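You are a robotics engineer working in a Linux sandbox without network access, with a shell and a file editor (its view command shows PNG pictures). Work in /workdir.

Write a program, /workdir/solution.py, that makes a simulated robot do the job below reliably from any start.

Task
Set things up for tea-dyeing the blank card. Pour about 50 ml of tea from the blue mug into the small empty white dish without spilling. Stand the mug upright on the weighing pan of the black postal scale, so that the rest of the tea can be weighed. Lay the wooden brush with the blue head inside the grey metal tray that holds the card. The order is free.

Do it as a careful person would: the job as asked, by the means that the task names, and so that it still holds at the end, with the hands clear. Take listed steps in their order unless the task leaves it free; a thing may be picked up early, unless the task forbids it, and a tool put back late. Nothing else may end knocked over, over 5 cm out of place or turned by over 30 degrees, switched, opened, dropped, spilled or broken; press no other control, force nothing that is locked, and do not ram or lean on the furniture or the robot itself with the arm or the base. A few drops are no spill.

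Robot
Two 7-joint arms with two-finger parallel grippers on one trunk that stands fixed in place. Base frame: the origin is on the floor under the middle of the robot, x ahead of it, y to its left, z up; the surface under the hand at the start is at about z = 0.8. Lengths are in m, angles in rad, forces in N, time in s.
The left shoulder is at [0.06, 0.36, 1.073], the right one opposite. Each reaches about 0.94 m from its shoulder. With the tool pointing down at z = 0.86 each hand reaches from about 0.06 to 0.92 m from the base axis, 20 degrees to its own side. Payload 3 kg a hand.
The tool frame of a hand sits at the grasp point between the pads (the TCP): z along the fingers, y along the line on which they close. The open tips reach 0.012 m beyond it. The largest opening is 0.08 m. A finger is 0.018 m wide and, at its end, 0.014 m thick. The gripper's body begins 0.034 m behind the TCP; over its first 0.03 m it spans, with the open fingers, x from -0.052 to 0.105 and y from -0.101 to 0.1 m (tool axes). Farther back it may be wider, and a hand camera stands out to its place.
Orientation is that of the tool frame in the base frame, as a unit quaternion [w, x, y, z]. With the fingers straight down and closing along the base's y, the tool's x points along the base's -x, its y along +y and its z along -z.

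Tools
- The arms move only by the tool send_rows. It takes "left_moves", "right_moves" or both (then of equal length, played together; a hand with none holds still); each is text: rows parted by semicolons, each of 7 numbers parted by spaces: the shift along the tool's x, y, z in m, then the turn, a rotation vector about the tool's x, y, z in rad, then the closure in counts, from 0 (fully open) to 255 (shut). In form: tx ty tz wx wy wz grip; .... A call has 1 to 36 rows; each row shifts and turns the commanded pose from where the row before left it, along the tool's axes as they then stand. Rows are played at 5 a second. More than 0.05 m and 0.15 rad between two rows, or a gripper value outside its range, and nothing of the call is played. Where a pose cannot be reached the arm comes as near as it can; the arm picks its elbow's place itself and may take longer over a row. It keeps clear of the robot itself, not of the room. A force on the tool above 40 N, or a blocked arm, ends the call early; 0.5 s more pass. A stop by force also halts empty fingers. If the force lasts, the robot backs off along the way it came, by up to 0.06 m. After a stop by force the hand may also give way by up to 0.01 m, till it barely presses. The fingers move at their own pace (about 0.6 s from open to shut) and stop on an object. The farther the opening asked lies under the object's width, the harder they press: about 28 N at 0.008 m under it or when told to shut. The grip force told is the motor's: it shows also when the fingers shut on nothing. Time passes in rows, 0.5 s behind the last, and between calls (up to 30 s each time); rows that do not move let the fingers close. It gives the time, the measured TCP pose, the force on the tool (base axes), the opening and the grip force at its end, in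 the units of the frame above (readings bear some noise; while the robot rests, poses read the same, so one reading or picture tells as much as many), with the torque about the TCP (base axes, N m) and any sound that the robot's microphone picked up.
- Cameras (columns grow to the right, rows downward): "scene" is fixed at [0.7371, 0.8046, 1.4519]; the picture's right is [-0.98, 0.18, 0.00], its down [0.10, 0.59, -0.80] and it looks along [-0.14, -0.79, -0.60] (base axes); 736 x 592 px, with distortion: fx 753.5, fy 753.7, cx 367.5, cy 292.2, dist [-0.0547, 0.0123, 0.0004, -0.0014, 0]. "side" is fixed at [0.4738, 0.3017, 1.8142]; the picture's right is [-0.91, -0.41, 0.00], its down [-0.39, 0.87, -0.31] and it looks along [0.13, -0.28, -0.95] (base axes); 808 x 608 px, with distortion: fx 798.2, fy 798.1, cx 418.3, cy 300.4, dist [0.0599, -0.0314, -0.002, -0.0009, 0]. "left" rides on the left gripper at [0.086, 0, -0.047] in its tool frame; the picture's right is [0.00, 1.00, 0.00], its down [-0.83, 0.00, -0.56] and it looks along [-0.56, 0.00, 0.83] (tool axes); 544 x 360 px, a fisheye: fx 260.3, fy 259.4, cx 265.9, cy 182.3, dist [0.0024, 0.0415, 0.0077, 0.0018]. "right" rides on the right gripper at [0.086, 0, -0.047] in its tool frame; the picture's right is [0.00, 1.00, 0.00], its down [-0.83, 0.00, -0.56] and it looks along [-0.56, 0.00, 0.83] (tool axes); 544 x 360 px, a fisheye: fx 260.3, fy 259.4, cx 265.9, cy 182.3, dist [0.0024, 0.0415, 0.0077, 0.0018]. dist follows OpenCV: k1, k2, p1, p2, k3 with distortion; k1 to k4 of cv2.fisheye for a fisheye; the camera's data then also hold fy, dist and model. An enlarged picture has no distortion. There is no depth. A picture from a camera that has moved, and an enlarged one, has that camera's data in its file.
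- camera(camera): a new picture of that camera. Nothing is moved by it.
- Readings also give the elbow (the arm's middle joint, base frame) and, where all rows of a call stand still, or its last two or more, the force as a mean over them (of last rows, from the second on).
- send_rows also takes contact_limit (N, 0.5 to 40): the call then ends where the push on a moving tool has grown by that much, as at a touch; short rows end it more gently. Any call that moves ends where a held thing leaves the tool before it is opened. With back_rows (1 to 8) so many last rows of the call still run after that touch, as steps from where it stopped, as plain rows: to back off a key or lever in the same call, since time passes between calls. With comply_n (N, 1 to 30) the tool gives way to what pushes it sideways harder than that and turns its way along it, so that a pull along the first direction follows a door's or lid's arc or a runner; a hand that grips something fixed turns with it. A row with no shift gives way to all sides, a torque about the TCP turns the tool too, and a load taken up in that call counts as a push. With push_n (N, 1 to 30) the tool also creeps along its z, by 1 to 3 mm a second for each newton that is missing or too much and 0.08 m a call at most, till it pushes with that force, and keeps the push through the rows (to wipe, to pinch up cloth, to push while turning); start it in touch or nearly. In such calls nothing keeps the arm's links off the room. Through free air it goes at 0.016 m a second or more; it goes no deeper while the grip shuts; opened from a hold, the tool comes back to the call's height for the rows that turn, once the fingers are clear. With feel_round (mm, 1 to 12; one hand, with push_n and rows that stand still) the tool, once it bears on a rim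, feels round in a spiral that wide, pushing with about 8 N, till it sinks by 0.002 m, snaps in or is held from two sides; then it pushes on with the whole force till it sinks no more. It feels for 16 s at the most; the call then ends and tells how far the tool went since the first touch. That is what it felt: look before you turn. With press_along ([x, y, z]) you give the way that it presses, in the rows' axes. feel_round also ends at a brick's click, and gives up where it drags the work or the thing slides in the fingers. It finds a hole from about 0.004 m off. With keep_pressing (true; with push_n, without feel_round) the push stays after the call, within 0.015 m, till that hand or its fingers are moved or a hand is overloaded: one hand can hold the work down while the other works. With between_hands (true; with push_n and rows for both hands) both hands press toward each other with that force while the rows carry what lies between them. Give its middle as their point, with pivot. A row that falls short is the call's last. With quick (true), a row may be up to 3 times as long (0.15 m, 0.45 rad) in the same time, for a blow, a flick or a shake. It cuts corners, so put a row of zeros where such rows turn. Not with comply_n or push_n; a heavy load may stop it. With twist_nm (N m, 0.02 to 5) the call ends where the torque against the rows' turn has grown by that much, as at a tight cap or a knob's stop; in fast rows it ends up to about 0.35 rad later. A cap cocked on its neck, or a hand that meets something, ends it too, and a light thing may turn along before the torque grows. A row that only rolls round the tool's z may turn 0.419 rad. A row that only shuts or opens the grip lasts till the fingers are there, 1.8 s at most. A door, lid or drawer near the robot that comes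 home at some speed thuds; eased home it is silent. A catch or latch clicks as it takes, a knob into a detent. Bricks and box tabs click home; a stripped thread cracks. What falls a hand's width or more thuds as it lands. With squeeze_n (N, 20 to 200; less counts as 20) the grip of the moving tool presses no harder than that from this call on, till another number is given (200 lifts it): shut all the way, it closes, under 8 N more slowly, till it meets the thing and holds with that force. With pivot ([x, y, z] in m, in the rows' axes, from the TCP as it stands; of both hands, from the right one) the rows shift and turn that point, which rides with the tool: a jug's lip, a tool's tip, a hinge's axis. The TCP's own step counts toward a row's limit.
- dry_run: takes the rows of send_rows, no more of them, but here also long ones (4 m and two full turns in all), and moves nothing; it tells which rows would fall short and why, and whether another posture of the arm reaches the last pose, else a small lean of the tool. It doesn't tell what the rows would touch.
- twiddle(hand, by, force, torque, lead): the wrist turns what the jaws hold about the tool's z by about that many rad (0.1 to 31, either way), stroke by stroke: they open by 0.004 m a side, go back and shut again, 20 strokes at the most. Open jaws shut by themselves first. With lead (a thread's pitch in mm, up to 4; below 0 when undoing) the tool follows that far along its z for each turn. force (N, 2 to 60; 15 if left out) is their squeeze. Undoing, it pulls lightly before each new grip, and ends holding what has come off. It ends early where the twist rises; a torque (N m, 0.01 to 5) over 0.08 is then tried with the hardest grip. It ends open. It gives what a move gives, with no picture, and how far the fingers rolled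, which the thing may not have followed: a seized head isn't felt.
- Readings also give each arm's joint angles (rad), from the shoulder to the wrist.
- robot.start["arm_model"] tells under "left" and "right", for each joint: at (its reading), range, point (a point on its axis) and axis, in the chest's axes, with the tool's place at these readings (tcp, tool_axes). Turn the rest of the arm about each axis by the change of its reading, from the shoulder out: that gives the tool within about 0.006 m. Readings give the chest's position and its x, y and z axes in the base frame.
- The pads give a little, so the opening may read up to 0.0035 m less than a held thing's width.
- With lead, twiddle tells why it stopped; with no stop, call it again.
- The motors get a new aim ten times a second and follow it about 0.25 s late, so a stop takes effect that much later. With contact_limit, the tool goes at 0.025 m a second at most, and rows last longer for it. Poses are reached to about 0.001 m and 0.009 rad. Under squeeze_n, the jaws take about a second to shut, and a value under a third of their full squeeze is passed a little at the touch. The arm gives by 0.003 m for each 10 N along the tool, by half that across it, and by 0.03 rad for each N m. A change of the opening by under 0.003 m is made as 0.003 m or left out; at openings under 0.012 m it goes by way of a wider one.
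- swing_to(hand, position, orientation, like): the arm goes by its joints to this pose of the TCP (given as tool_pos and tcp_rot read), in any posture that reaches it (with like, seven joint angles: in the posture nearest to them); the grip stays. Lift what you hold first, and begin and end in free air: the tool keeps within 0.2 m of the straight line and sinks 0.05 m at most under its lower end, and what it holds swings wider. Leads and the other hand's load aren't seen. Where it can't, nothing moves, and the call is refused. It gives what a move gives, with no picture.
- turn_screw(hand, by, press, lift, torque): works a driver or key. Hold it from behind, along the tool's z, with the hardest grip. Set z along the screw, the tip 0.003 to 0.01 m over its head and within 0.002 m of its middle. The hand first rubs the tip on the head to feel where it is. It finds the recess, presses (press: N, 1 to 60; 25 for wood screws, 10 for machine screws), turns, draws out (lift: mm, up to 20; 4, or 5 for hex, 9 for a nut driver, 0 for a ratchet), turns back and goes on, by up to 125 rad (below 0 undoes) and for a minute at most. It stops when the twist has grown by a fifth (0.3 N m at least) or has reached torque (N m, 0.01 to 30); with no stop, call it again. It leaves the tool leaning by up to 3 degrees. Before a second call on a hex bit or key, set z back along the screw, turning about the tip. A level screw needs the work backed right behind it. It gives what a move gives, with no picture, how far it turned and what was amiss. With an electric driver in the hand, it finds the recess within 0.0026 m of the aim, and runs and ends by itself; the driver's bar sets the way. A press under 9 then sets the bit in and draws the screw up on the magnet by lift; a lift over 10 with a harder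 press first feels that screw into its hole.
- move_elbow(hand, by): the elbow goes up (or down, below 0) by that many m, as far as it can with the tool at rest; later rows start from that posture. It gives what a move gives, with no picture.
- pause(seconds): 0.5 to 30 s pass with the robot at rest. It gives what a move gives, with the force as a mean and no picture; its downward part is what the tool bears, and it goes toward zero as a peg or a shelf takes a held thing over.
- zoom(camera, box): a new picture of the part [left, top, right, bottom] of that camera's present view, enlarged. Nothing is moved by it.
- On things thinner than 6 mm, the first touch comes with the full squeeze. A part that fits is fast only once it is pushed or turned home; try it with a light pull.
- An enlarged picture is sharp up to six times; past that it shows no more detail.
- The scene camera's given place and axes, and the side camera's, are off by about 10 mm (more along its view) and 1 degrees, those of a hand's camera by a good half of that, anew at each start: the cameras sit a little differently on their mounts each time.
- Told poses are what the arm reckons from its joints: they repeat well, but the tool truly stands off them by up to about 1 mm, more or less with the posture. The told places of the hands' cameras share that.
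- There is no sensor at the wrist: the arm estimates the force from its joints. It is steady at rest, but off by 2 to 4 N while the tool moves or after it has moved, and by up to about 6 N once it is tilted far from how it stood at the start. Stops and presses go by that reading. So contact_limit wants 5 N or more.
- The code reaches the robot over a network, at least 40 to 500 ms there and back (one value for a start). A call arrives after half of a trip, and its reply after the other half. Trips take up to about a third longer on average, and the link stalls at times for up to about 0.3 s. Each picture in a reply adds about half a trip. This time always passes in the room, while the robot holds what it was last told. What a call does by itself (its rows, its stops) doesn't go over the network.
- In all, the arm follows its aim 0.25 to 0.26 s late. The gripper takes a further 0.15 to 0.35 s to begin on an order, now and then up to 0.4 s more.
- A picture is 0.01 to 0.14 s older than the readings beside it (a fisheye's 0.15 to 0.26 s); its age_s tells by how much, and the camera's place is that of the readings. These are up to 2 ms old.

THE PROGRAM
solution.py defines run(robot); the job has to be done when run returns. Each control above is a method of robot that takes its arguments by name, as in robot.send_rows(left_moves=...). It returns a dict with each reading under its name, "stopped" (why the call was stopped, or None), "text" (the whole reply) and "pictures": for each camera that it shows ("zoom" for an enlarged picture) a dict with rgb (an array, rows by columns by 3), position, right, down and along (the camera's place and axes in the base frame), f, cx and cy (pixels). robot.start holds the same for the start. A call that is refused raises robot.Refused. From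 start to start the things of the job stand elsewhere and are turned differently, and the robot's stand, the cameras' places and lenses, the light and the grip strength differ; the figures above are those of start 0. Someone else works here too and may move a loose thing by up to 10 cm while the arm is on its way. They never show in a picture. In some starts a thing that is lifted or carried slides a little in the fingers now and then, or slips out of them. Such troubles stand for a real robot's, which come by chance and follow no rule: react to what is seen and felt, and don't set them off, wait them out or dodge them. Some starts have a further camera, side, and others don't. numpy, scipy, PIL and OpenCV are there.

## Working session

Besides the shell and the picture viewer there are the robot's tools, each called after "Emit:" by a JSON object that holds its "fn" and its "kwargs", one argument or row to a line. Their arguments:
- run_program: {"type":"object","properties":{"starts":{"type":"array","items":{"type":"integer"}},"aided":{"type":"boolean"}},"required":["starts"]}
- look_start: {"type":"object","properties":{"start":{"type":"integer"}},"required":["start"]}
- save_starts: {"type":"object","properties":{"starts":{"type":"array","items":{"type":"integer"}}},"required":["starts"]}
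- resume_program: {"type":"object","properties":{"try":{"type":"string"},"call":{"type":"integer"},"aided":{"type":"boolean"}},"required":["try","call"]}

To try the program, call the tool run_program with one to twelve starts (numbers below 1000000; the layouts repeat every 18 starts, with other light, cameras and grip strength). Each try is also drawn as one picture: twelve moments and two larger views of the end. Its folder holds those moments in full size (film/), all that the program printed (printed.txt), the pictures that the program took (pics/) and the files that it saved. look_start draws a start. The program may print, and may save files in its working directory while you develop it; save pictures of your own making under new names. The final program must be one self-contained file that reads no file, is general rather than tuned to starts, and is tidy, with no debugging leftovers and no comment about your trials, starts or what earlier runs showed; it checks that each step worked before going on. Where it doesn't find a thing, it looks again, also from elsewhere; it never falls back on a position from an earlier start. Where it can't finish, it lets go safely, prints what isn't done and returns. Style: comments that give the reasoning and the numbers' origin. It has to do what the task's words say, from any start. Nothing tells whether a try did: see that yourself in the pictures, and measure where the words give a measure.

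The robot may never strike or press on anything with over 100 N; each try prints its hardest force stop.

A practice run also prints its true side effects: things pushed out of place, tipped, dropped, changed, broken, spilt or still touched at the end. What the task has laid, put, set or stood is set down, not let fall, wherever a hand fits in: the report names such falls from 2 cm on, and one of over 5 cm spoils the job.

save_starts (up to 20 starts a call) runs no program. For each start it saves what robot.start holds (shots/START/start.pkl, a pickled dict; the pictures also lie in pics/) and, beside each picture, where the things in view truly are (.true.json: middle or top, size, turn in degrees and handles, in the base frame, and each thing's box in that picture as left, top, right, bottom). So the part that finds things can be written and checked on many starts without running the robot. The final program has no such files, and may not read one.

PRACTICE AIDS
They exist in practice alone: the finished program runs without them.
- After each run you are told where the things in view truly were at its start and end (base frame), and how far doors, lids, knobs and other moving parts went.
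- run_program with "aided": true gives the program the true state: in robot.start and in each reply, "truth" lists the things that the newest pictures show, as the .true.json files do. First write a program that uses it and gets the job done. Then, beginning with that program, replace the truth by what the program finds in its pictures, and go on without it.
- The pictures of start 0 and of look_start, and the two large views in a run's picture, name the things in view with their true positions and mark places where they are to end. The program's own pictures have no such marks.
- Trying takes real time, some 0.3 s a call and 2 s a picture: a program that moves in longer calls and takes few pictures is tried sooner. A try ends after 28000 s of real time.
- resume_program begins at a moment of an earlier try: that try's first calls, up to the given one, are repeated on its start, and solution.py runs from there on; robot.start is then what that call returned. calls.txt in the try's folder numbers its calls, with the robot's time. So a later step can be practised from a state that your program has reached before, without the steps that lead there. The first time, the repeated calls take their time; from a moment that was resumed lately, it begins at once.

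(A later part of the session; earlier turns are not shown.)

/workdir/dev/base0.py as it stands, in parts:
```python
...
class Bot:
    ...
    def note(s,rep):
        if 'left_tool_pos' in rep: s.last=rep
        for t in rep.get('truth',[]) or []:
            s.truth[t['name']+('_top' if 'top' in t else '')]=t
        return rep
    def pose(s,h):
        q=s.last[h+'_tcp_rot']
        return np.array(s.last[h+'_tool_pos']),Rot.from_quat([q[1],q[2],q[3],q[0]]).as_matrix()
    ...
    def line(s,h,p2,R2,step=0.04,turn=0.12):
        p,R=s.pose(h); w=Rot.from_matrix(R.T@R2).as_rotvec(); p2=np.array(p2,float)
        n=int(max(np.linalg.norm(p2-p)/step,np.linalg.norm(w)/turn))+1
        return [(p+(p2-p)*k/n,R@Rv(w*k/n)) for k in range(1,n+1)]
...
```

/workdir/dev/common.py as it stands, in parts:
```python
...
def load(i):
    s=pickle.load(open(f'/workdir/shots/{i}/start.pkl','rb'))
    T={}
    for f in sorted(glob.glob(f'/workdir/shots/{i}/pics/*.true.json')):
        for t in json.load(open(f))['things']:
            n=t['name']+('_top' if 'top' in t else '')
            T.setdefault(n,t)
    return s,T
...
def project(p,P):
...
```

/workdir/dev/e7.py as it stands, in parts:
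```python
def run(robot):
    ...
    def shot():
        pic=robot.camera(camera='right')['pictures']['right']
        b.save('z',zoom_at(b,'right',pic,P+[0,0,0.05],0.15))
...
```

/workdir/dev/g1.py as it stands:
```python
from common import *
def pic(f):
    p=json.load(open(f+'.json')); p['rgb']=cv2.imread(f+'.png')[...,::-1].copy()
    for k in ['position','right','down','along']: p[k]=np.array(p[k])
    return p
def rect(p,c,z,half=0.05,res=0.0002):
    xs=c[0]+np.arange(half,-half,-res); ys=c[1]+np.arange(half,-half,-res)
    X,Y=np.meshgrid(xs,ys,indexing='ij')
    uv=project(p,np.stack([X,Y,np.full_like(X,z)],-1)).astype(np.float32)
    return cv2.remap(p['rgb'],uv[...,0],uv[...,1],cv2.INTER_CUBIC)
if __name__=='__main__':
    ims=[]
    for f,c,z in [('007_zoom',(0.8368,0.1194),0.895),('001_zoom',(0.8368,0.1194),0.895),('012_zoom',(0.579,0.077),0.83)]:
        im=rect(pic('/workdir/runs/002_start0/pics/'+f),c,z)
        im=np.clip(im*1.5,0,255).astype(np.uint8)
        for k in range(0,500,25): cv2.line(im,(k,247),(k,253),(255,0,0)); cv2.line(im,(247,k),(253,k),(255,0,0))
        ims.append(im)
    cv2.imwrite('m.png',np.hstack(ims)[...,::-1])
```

```bash
cd /workdir/dev; python3 - <<'E'
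from g1 import *
import glob
fs=sorted(glob.glob('/workdir/runs/008_start18/pics/*zoom.png'))
ims=[]
P=np.array([0.62,0.15,0.95]); u=np.array([np.sin(0.8),-np.cos(0.8),0])
for f in fs[:2]:
    p=pic(f[:-4])
    a,z=np.meshgrid(np.arange(-0.13,0.13,0.0005),np.arange(0.17,-0.03,-0.0005))
    uv=project(p,P+a[...,None]*u+z[...,None]*np.array([0,0,1])).astype(np.float32)
    im=cv2.remap(p['rgb'],uv[...,0],uv[...,1],cv2.INTER_LINEAR)
    for k in range(0,520,20): cv2.line(im,(k,337),(k,343),(255,0,0))
    for k in range(0,400,20): cv2.line(im,(257,k),(263,k),(255,0,0))
    ims.append(im)
for f in fs[2:5]:
    im=cv2.imread(f)[::-1,::-1,::-1]; ims.append(cv2.resize(im,(int(im.shape[1]*400/im.shape[0]),400)))
r1=np.hstack(ims[:2]+[ims[2]]); r2=np.hstack(ims[3:])
W=max(r1.shape[1],r2.shape[1])
cv2.imwrite('m.png',np.vstack([np.pad(r,((0,0),(0,W-r.shape[1]),(0,0))) for r in (r1,r2)])[...,::-1])
E
```

```text
(no output)
```

View /workdir/dev/m.png

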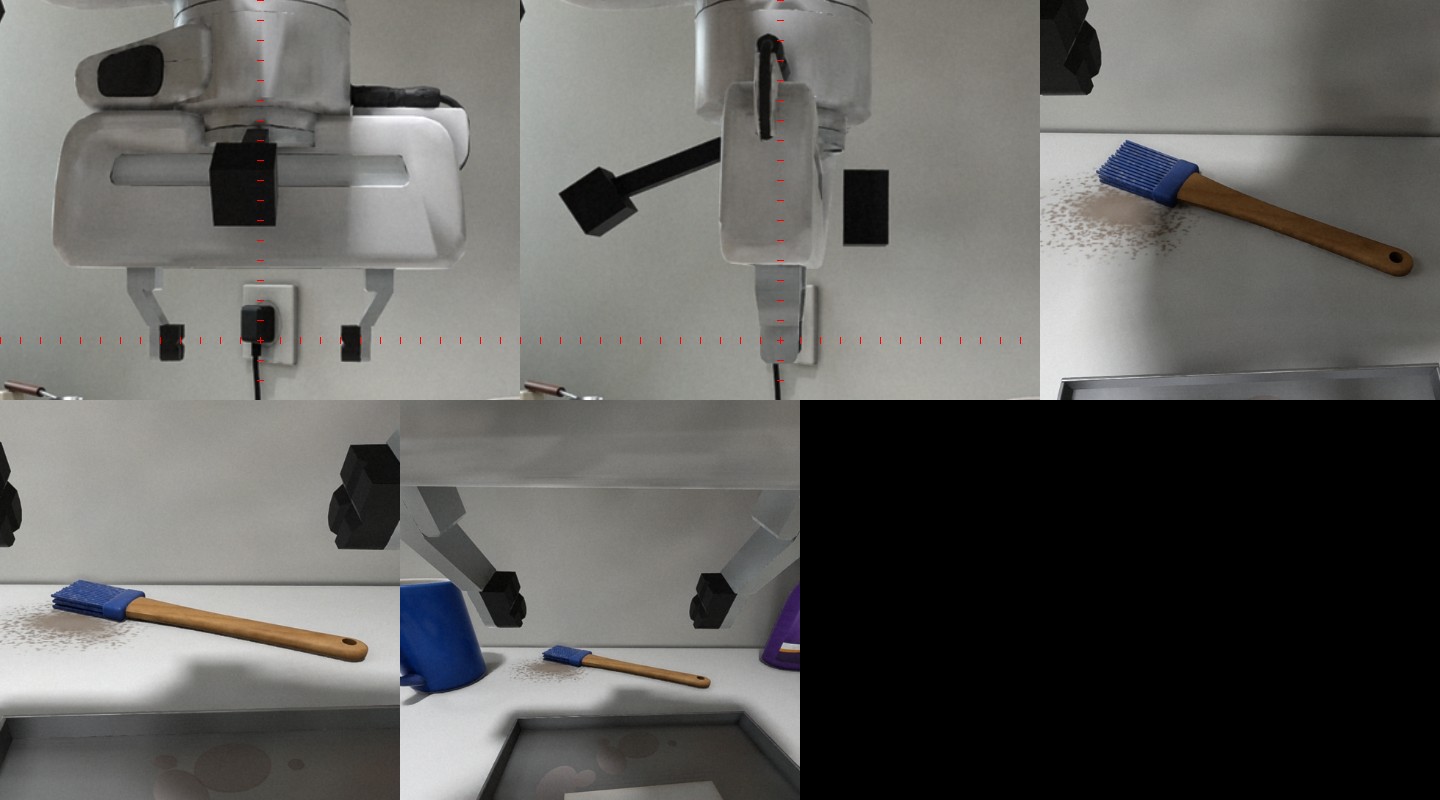

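```bash
cd /workdir/dev
python3 - <<'E'
from g1 import *
import glob
fs=sorted(glob.glob('/workdir/runs/008_start18/pics/*zoom.png'))
def padview(p,tcp,R):
    y,z=np.meshgrid(np.arange(-0.07,0.07,0.0001),np.arange(-0.025,0.02,0.0001))
    P=tcp+np.stack([np.full_like(y,0.009),y,z],-1)@R.T
    uv=project(p,P).astype(np.float32)
    return cv2.remap(p['rgb'],uv[...,0],uv[...,1],cv2.INTER_CUBIC)
p=pic(fs[4][:-4])
R=np.stack([-0.83*p['down']-0.5622*p['along'],p['right'],-0.5622*p['down']+0.827*p['along']],1)
tcp=p['position']-R@np.array([0.086,0,-0.047])
im=padview(p,tcp,R); im=(255*(im/255.)**0.6).astype(np.uint8)
for k in range(0,1400,50): cv2.line(im,(k,246),(k,254),(255,0,0))
for k in range(0,450,50): cv2.line(im,(696,k),(704,k),(255,0,0))
cv2.imwrite('m.png',im[...,::-1])
E
```

```text
(no output)
```

View /workdir/dev/m.png

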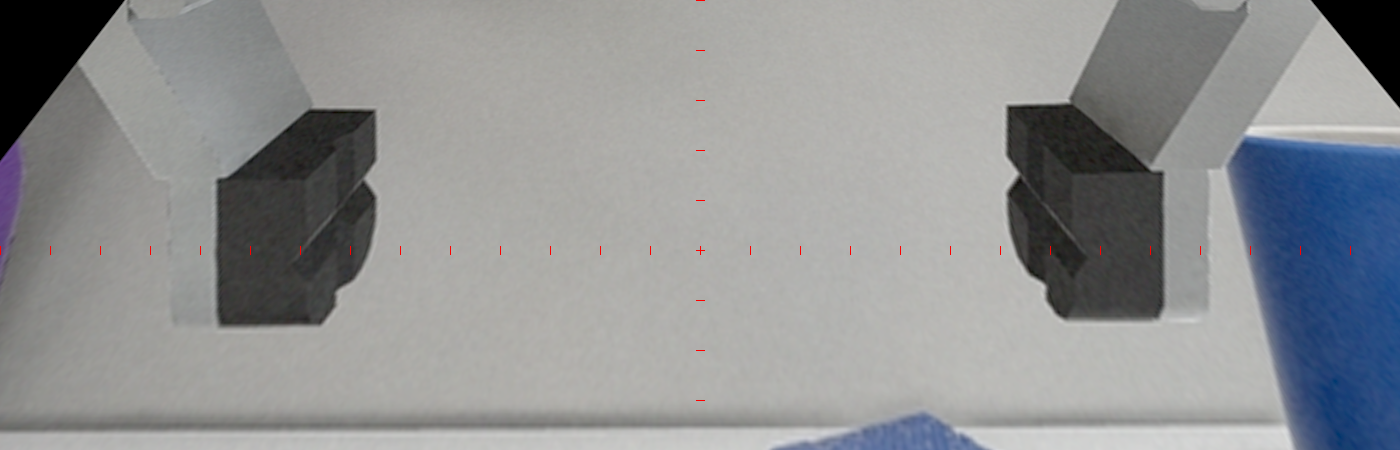

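Emit:
{"fn": "save_starts", "kwargs": {
  "starts": [18,19,20,21,22,23,24,25,26,27,28,29,30,31,32,33,34,35,36,37]
}}

```text
shots/18: start.pkl, pics/000_scene.true.json, pics/000_right.true.json, pics/000_left.true.json, pics/000_side.true.json
shots/19: start.pkl, pics/000_scene.true.json, pics/000_right.true.json, pics/000_left.true.json, pics/000_side.true.json
shots/20: start.pkl, pics/000_scene.true.json, pics/000_right.true.json, pics/000_left.true.json, pics/000_side.true.json
shots/21: start.pkl, pics/000_scene.true.json, pics/000_right.true.json, pics/000_left.true.json, pics/000_side.true.json
shots/22: start.pkl, pics/000_scene.true.json, pics/000_right.true.json, pics/000_left.true.json, pics/000_side.true.json
shots/23: start.pkl, pics/000_scene.true.json, pics/000_right.true.json, pics/000_left.true.json, pics/000_side.true.json
shots/24: start.pkl, pics/000_scene.true.json, pics/000_right.true.json, pics/000_left.true.json, pics/000_side.true.json
shots/25: start.pkl, pics/000_scene.true.json, pics/000_right.true.json, pics/000_left.true.json, pics/000_side.true.json
shots/26: start.pkl, pics/000_scene.true.json, pics/000_right.true.json, pics/000_left.true.json, pics/000_side.true.json
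shots/27: start.pkl, pics/000_scene.true.json, pics/000_right.true.json, pics/000_left.true.json, pics/000_side.true.json
shots/28: start.pkl, pics/000_scene.true.json, pics/000_right.true.json, pics/000_left.true.json, pics/000_side.true.json
shots/29: start.pkl, pics/000_scene.true.json, pics/000_right.true.json, pics/000_left.true.json, pics/000_side.true.json
shots/30: start.pkl, pics/000_scene.true.json, pics/000_right.true.json, pics/000_left.true.json, pics/000_side.true.json
shots/31: start.pkl, pics/000_scene.true.json, pics/000_right.true.json, pics/000_left.true.json, pics/000_side.true.json
shots/32: start.pkl, pics/000_scene.true.json, pics/000_right.true.json, pics/000_left.true.json, pics/000_side.true.json
shots/33: start.pkl, pics/000_scene.true.json, pics/000_right.true.json, pics/000_left.true.json, pics/000_side.true.json
shots/34: start.pkl, pics/000_scene.true.json, pics/000_right.true.json, pics/000_left.true.json, pics/000_side.true.json
shots/35: start.pkl, pics/000_scene.true.json, pics/000_right.true.json, pics/000_left.true.json, pics/000_side.true.json
shots/36: start.pkl, pics/000_scene.true.json, pics/000_right.true.json, pics/000_left.true.json, pics/000_side.true.json
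shots/37: start.pkl, pics/000_scene.true.json, pics/000_right.true.json, pics/000_left.true.json, pics/000_side.true.json
```

Emit:
{"fn": "save_starts", "kwargs": {
  "starts": [38,39,40,41,42,43,44,45,46,47,48,49,50,51,52,53]
}}

```text
shots/38: start.pkl, pics/000_scene.true.json, pics/000_right.true.json, pics/000_left.true.json, pics/000_side.true.json
shots/39: start.pkl, pics/000_scene.true.json, pics/000_right.true.json, pics/000_left.true.json, pics/000_side.true.json
shots/40: start.pkl, pics/000_scene.true.json, pics/000_right.true.json, pics/000_left.true.json, pics/000_side.true.json
shots/41: start.pkl, pics/000_scene.true.json, pics/000_right.true.json, pics/000_left.true.json, pics/000_side.true.json
shots/42: start.pkl, pics/000_scene.true.json, pics/000_right.true.json, pics/000_left.true.json, pics/000_side.true.json
shots/43: start.pkl, pics/000_scene.true.json, pics/000_right.true.json, pics/000_left.true.json, pics/000_side.true.json
shots/44: start.pkl, pics/000_scene.true.json, pics/000_right.true.json, pics/000_left.true.json, pics/000_side.true.json
shots/45: start.pkl, pics/000_scene.true.json, pics/000_right.true.json, pics/000_left.true.json, pics/000_side.true.json
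shots/46: start.pkl, pics/000_scene.true.json, pics/000_right.true.json, pics/000_left.true.json, pics/000_side.true.json
shots/47: start.pkl, pics/000_scene.true.json, pics/000_right.true.json, pics/000_left.true.json, pics/000_side.true.json
shots/48: start.pkl, pics/000_scene.true.json, pics/000_right.true.json, pics/000_left.true.json, pics/000_side.true.json
shots/49: start.pkl, pics/000_scene.true.json, pics/000_right.true.json, pics/000_left.true.json, pics/000_side.true.json
shots/50: start.pkl, pics/000_scene.true.json, pics/000_right.true.json, pics/000_left.true.json, pics/000_side.true.json
shots/51: start.pkl, pics/000_scene.true.json, pics/000_right.true.json, pics/000_left.true.json, pics/000_side.true.json
shots/52: start.pkl, pics/000_scene.true.json, pics/000_right.true.json, pics/000_left.true.json, pics/000_side.true.json
shots/53: start.pkl, pics/000_scene.true.json, pics/000_right.true.json, pics/000_left.true.json, pics/000_side.true.json
```

```bash
mkdir -p /workdir/dev/src; cd /workdir/dev; cat > src/a_head.py <<'E'
"""Set things up for tea-dyeing: pour 50 ml of tea, weigh the mug, lay the brush in the tray."""
import cv2
import numpy as np
from scipy import ndimage
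from scipy.optimize import brentq, least_squares
from scipy.spatial.transform import Rotation

UP = np.array([0.0, 0.0, 1.0])


def turn(rotvec):
    return Rotation.from_rotvec(rotvec).as_matrix()


def heading(angle):
    """The level unit vector(s) at an angle from the base's x."""
    angle = np.asarray(angle, float)
    return np.stack([np.cos(angle), np.sin(angle), np.zeros_like(angle)], -1)


def wrap(angle):
    return (angle + np.pi) % (2 * np.pi) - np.pi


def unit(vectors):
    return vectors / np.maximum(np.linalg.norm(vectors, axis=-1, keepdims=True), 1e-12)


E
cat > src/b_view.py <<'E'
# ------------------------------------------------------------------ pictures

class View:
    """A picture with its camera. `mount` is the camera's shift and turn off its told place."""

    def __init__(self, picture, mount=np.zeros(6)):
        self.picture = picture
        self.rgb = np.asarray(picture["rgb"], np.float32)
        axes = np.array([picture["right"], picture["down"], picture["along"]], float).T
        axes = Rotation.from_matrix(axes).as_matrix()
        self.position = np.array(picture["position"], float) + axes @ mount[:3]
        self.axes = axes @ turn(mount[3:])
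        self.focal = np.array([picture["f"], picture.get("fy", picture["f"])], float)
        self.centre = np.array([picture["cx"], picture["cy"]], float)
        self.fisheye = picture.get("model") == "fisheye"

    def pixels(self, points):
        local = (np.asarray(points, float) - self.position) @ self.axes
        if self.fisheye:
            across = np.hypot(local[..., 0], local[..., 1]) + 1e-12
            angle = np.arctan2(across, local[..., 2])
            bent = angle * np.polyval([*self.picture["dist"][3::-1], 1.0], angle ** 2)
            flat = local[..., :2] * (bent / across)[..., None]
        else:
            flat = local[..., :2] / np.maximum(local[..., 2:], 1e-4)
        return flat * self.focal + self.centre

    def shows(self, pixels, margin=2):
        rows, columns = self.rgb.shape[:2]
        return ((pixels >= margin) & (pixels <= np.array([columns, rows]) - 1 - margin)).all(-1)

    def brightness(self):
        """Log brightness: a step in it means the same in shade and in full light."""
        return np.log(self.rgb.mean(-1) + 12.0)


def sample(image, pixels):
    """The image's values at an array of pixel places (of any shape)."""
    at = [pixels[..., 1], pixels[..., 0]]
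    if image.ndim == 2:
        return ndimage.map_coordinates(image, at, order=1, mode="nearest")
    return np.stack([sample(image[..., k], pixels) for k in range(image.shape[2])], -1)


def outline_in_picture(view, outline):
    """An outline is (points, tangents, outward). Gives its pixels and outward unit normals."""
    points, tangents, outward = outline
    pixels = view.pixels(points)
    along = unit(view.pixels(points + 1e-4 * tangents) - pixels)
    normals = np.stack([along[..., 1], -along[..., 0]], -1)
    side = ((view.pixels(points + 1e-4 * outward) - pixels) * normals).sum(-1)
    return pixels, normals * np.where(side < 0, -1.0, 1.0)[..., None]


def fit_outline(view, image, model, start, spread, reaches, floor, polarity=1):
    """Fit model(parameters) -> outline to the edges of an image.

    Each round looks `reach` pixels to either side of every outline point for the steepest step
    (rising outward with polarity 1, of either sign with 0) and solves for the parameters, which
    are held near `start` within `spread`. Gives them, and for each point whether it lies on a
    step of at least `floor` a pixel.
    """
    start, spread = np.array(start, float), np.array(spread, float)
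    found = start.copy()
    for reach in reaches:
        pixels, normals = outline_in_picture(view, model(found))
        offsets = np.arange(-reach - 1, reach + 1.01, 0.5)
        profile = sample(image, pixels[:, None] + offsets[:, None] * normals[:, None])
        slope = np.gradient(profile, 0.5, axis=1)
        slope = np.abs(slope) if polarity == 0 else polarity * slope
        slope = ndimage.gaussian_filter1d(slope, 1.0, axis=1, mode="nearest")
        best = slope[:, 1:-1].argmax(1) + 1
        before, peak, after = (slope[np.arange(len(best)), best + k] for k in (-1, 0, 1))
        fraction = np.clip(0.5 * (after - before) / np.maximum(2 * peak - before - after, 1e-9), -1, 1)
        edges = pixels + (offsets[best] + 0.5 * fraction)[:, None] * normals
        usable = (peak > floor) & view.shows(edges)

        def misfit(scaled):
            return ((view.pixels(model(start + scaled * spread)[0]) - edges) * normals).sum(-1)

        def residuals(scaled, width=max(0.5, reach / 4)):
            # Cauchy weighting of the edges alone: stray edges count little, the prior in full.
            off = misfit(scaled)[usable]
            return np.r_[np.sign(off) * 2 * width * np.sqrt(np.log1p((off / width) ** 2)), scaled]

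        scaled = least_squares(residuals, (found - start) / spread, max_nfev=15).x
        found = start + scaled * spread
    return found, usable & (np.abs(misfit(scaled)) < max(1.0, reaches[-1] / 2))


E
cat > cal1.py <<'E'
from common import load
exec(open('src/a_head.py').read()); exec(open('src/b_view.py').read())
import pickle
Ms=[];Ps=[]
for i in range(54):
    s,_=load(i)
    for h in ['left','right']:
        q=s[h+'_tcp_rot']; R=Rotation.from_quat([*q[1:],q[0]]).as_matrix(); v=View(s['pictures'][h])
        Ms.append(R.T@v.axes); Ps.append(R.T@(v.position-s[h+'_tool_pos']))
M=Rotation.from_matrix(Ms).mean().as_matrix(); P0=np.mean(Ps,0); print(M.round(5),P0.round(5),np.std(Ps,0))
print(set((load(i)[0]['pictures']['left']['f'],tuple(load(i)[0]['pictures'].keys())) for i in range(54)))
def pads(d):
    a,y0,y1,z0,z1=d
    E=[((a,y1,z0+.002),(a,y1,z1-.002),(0,1,0)),((a,y0+.001,z1),(a,y1-.0015,z1),(0,0,1)),((-a,y0+.001,z0),(-a,y1-.002,z0),(0,0,-1)),((-a,y0,z0+.001),(-a,y0,z0+.005),(0,-1,0)),((-a+.003,y1,z0),(a-.003,y1,z0),(0,1,0))]
    P=[];T=[];O=[]
    for side in (1,-1):
        for p,q,o in E:
            m=np.array([1,side,1]); P.append(np.linspace(p,q,6)*m); T.append(np.tile(unit(np.subtract(q,p))*m,(6,1))); O.append(np.tile(o*m,(6,1)))
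    return np.vstack(P),np.vstack(T),np.vstack(O).astype(float)
def cal(pic,d,free=False):
    v=View({**pic,'position':np.zeros(3),'right':[1,0,0],'down':[0,1,0],'along':[0,0,1]})
    def model(x):
        P,T,O=pads(d+x[6:]) if free else pads(d)
        A=M@turn(x[3:6]); return (P-P0-M@x[:3])@A,T@A,O@A
    img=cv2.GaussianBlur(v.brightness(),(0,0),0.7)
    g=np.arange(-0.010,0.0101,0.001); G=np.stack(np.meshgrid(g,g,g),-1).reshape(-1,3)
    n=11 if free else 6
    P,T,O=model(np.zeros(n)); px,nr=outline_in_picture(v,(P,T,O)); px=v.pixels(P[None]-G[:,None])
    sc=np.clip(sample(img,px+2.5*nr)-sample(img,px-2.5*nr),-0.5,0.7).mean(1)
    x0=np.r_[G[sc.argmax()],np.zeros(n-3)]
    x,ok=fit_outline(v,img,model,x0,[0.005]*3+[0.005]*3+[0.001]*(n-6),[4,2,2],0.05)
    return x,ok.mean(),sc.max()
d=np.array([0.009,0.04,0.0485,-0.007,0.008])
for it in range(3):
    X=np.array([cal(load(i)[0]['pictures'][h],d,True)[0] for i in range(54) for h in ['left','right']])
    print('mean',(X.mean(0)*1000).round(2),'sd',(X.std(0)*1000).round(2))
    d=d+np.median(X[:,6:],0); print(d.round(5))
R=[cal(load(i)[0]['pictures'][h],d) for i in range(54) for h in ['left','right']]
X=np.array([r[0] for r in R]); print('mean',(X.mean(0)*1000).round(2),'sd',(X.std(0)*1000).round(2),'max',(abs(X).max(0)*1000).round(1))
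print(np.sort([r[1] for r in R])[:15].round(2),np.sort([r[2] for r in R])[:15].round(2))
print((M@X.mean(0)[:3]*1000).round(2))
E
time python3 cal1.py
```

```text
[[-1.7000e-04 -8.2689e-01 -5.6236e-01]
 [ 1.0000e+00 -1.7000e-04 -6.0000e-05]
 [-4.0000e-05 -5.6236e-01  8.2689e-01]] [ 8.572e-02  3.000e-05 -4.781e-02] [0.00040912 0.00042873 0.00026435]
{(260.3, ('scene', 'right', 'left', 'side'))}
mean [ 0.95  1.04 -0.4   0.41  0.21 -0.3   0.22  0.13  0.01  0.53 -0.54] sd [3.49 3.71 6.67 0.74 2.9  4.94 0.12 0.09 0.08 0.17 0.17]
[ 0.00921  0.04013  0.04852 -0.00647  0.00747]
mean [ 0.95  1.03 -0.4   0.39  0.22 -0.3   0.03  0.01 -0.01  0.01 -0.01] sd [3.49 3.71 6.68 0.74 2.9  4.94 0.12 0.09 0.08 0.17 0.17]
[ 0.00923  0.04014  0.04852 -0.00646  0.00746]
mean [ 0.95  1.03 -0.4   0.39  0.22 -0.3   0.01  0.   -0.01  0.    0.  ] sd [3.49 3.71 6.68 0.74 2.9  4.94 0.12 0.09 0.08 0.17 0.17]
[ 0.00923  0.04014  0.04852 -0.00646  0.00746]
mean [ 0.96  1.03 -0.42  0.51  0.12 -0.08] sd [3.54 3.63 6.78 2.66 2.78 4.59] max [ 8.5  8.3 14.5  6.5  7.3 11.3]
[0.78 0.8  0.82 0.82 0.85 0.88 0.88 0.88 0.9  0.9  0.9  0.9  0.9  0.9
 0.9 ] [0.42 0.42 0.43 0.48 0.5  0.54 0.59 0.63 0.66 0.67 0.67 0.67 0.67 0.67
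 0.67]
[-0.62  0.96 -0.92]
real	1m16.659s
user	1m10.346s
sys	0m6.174s
```

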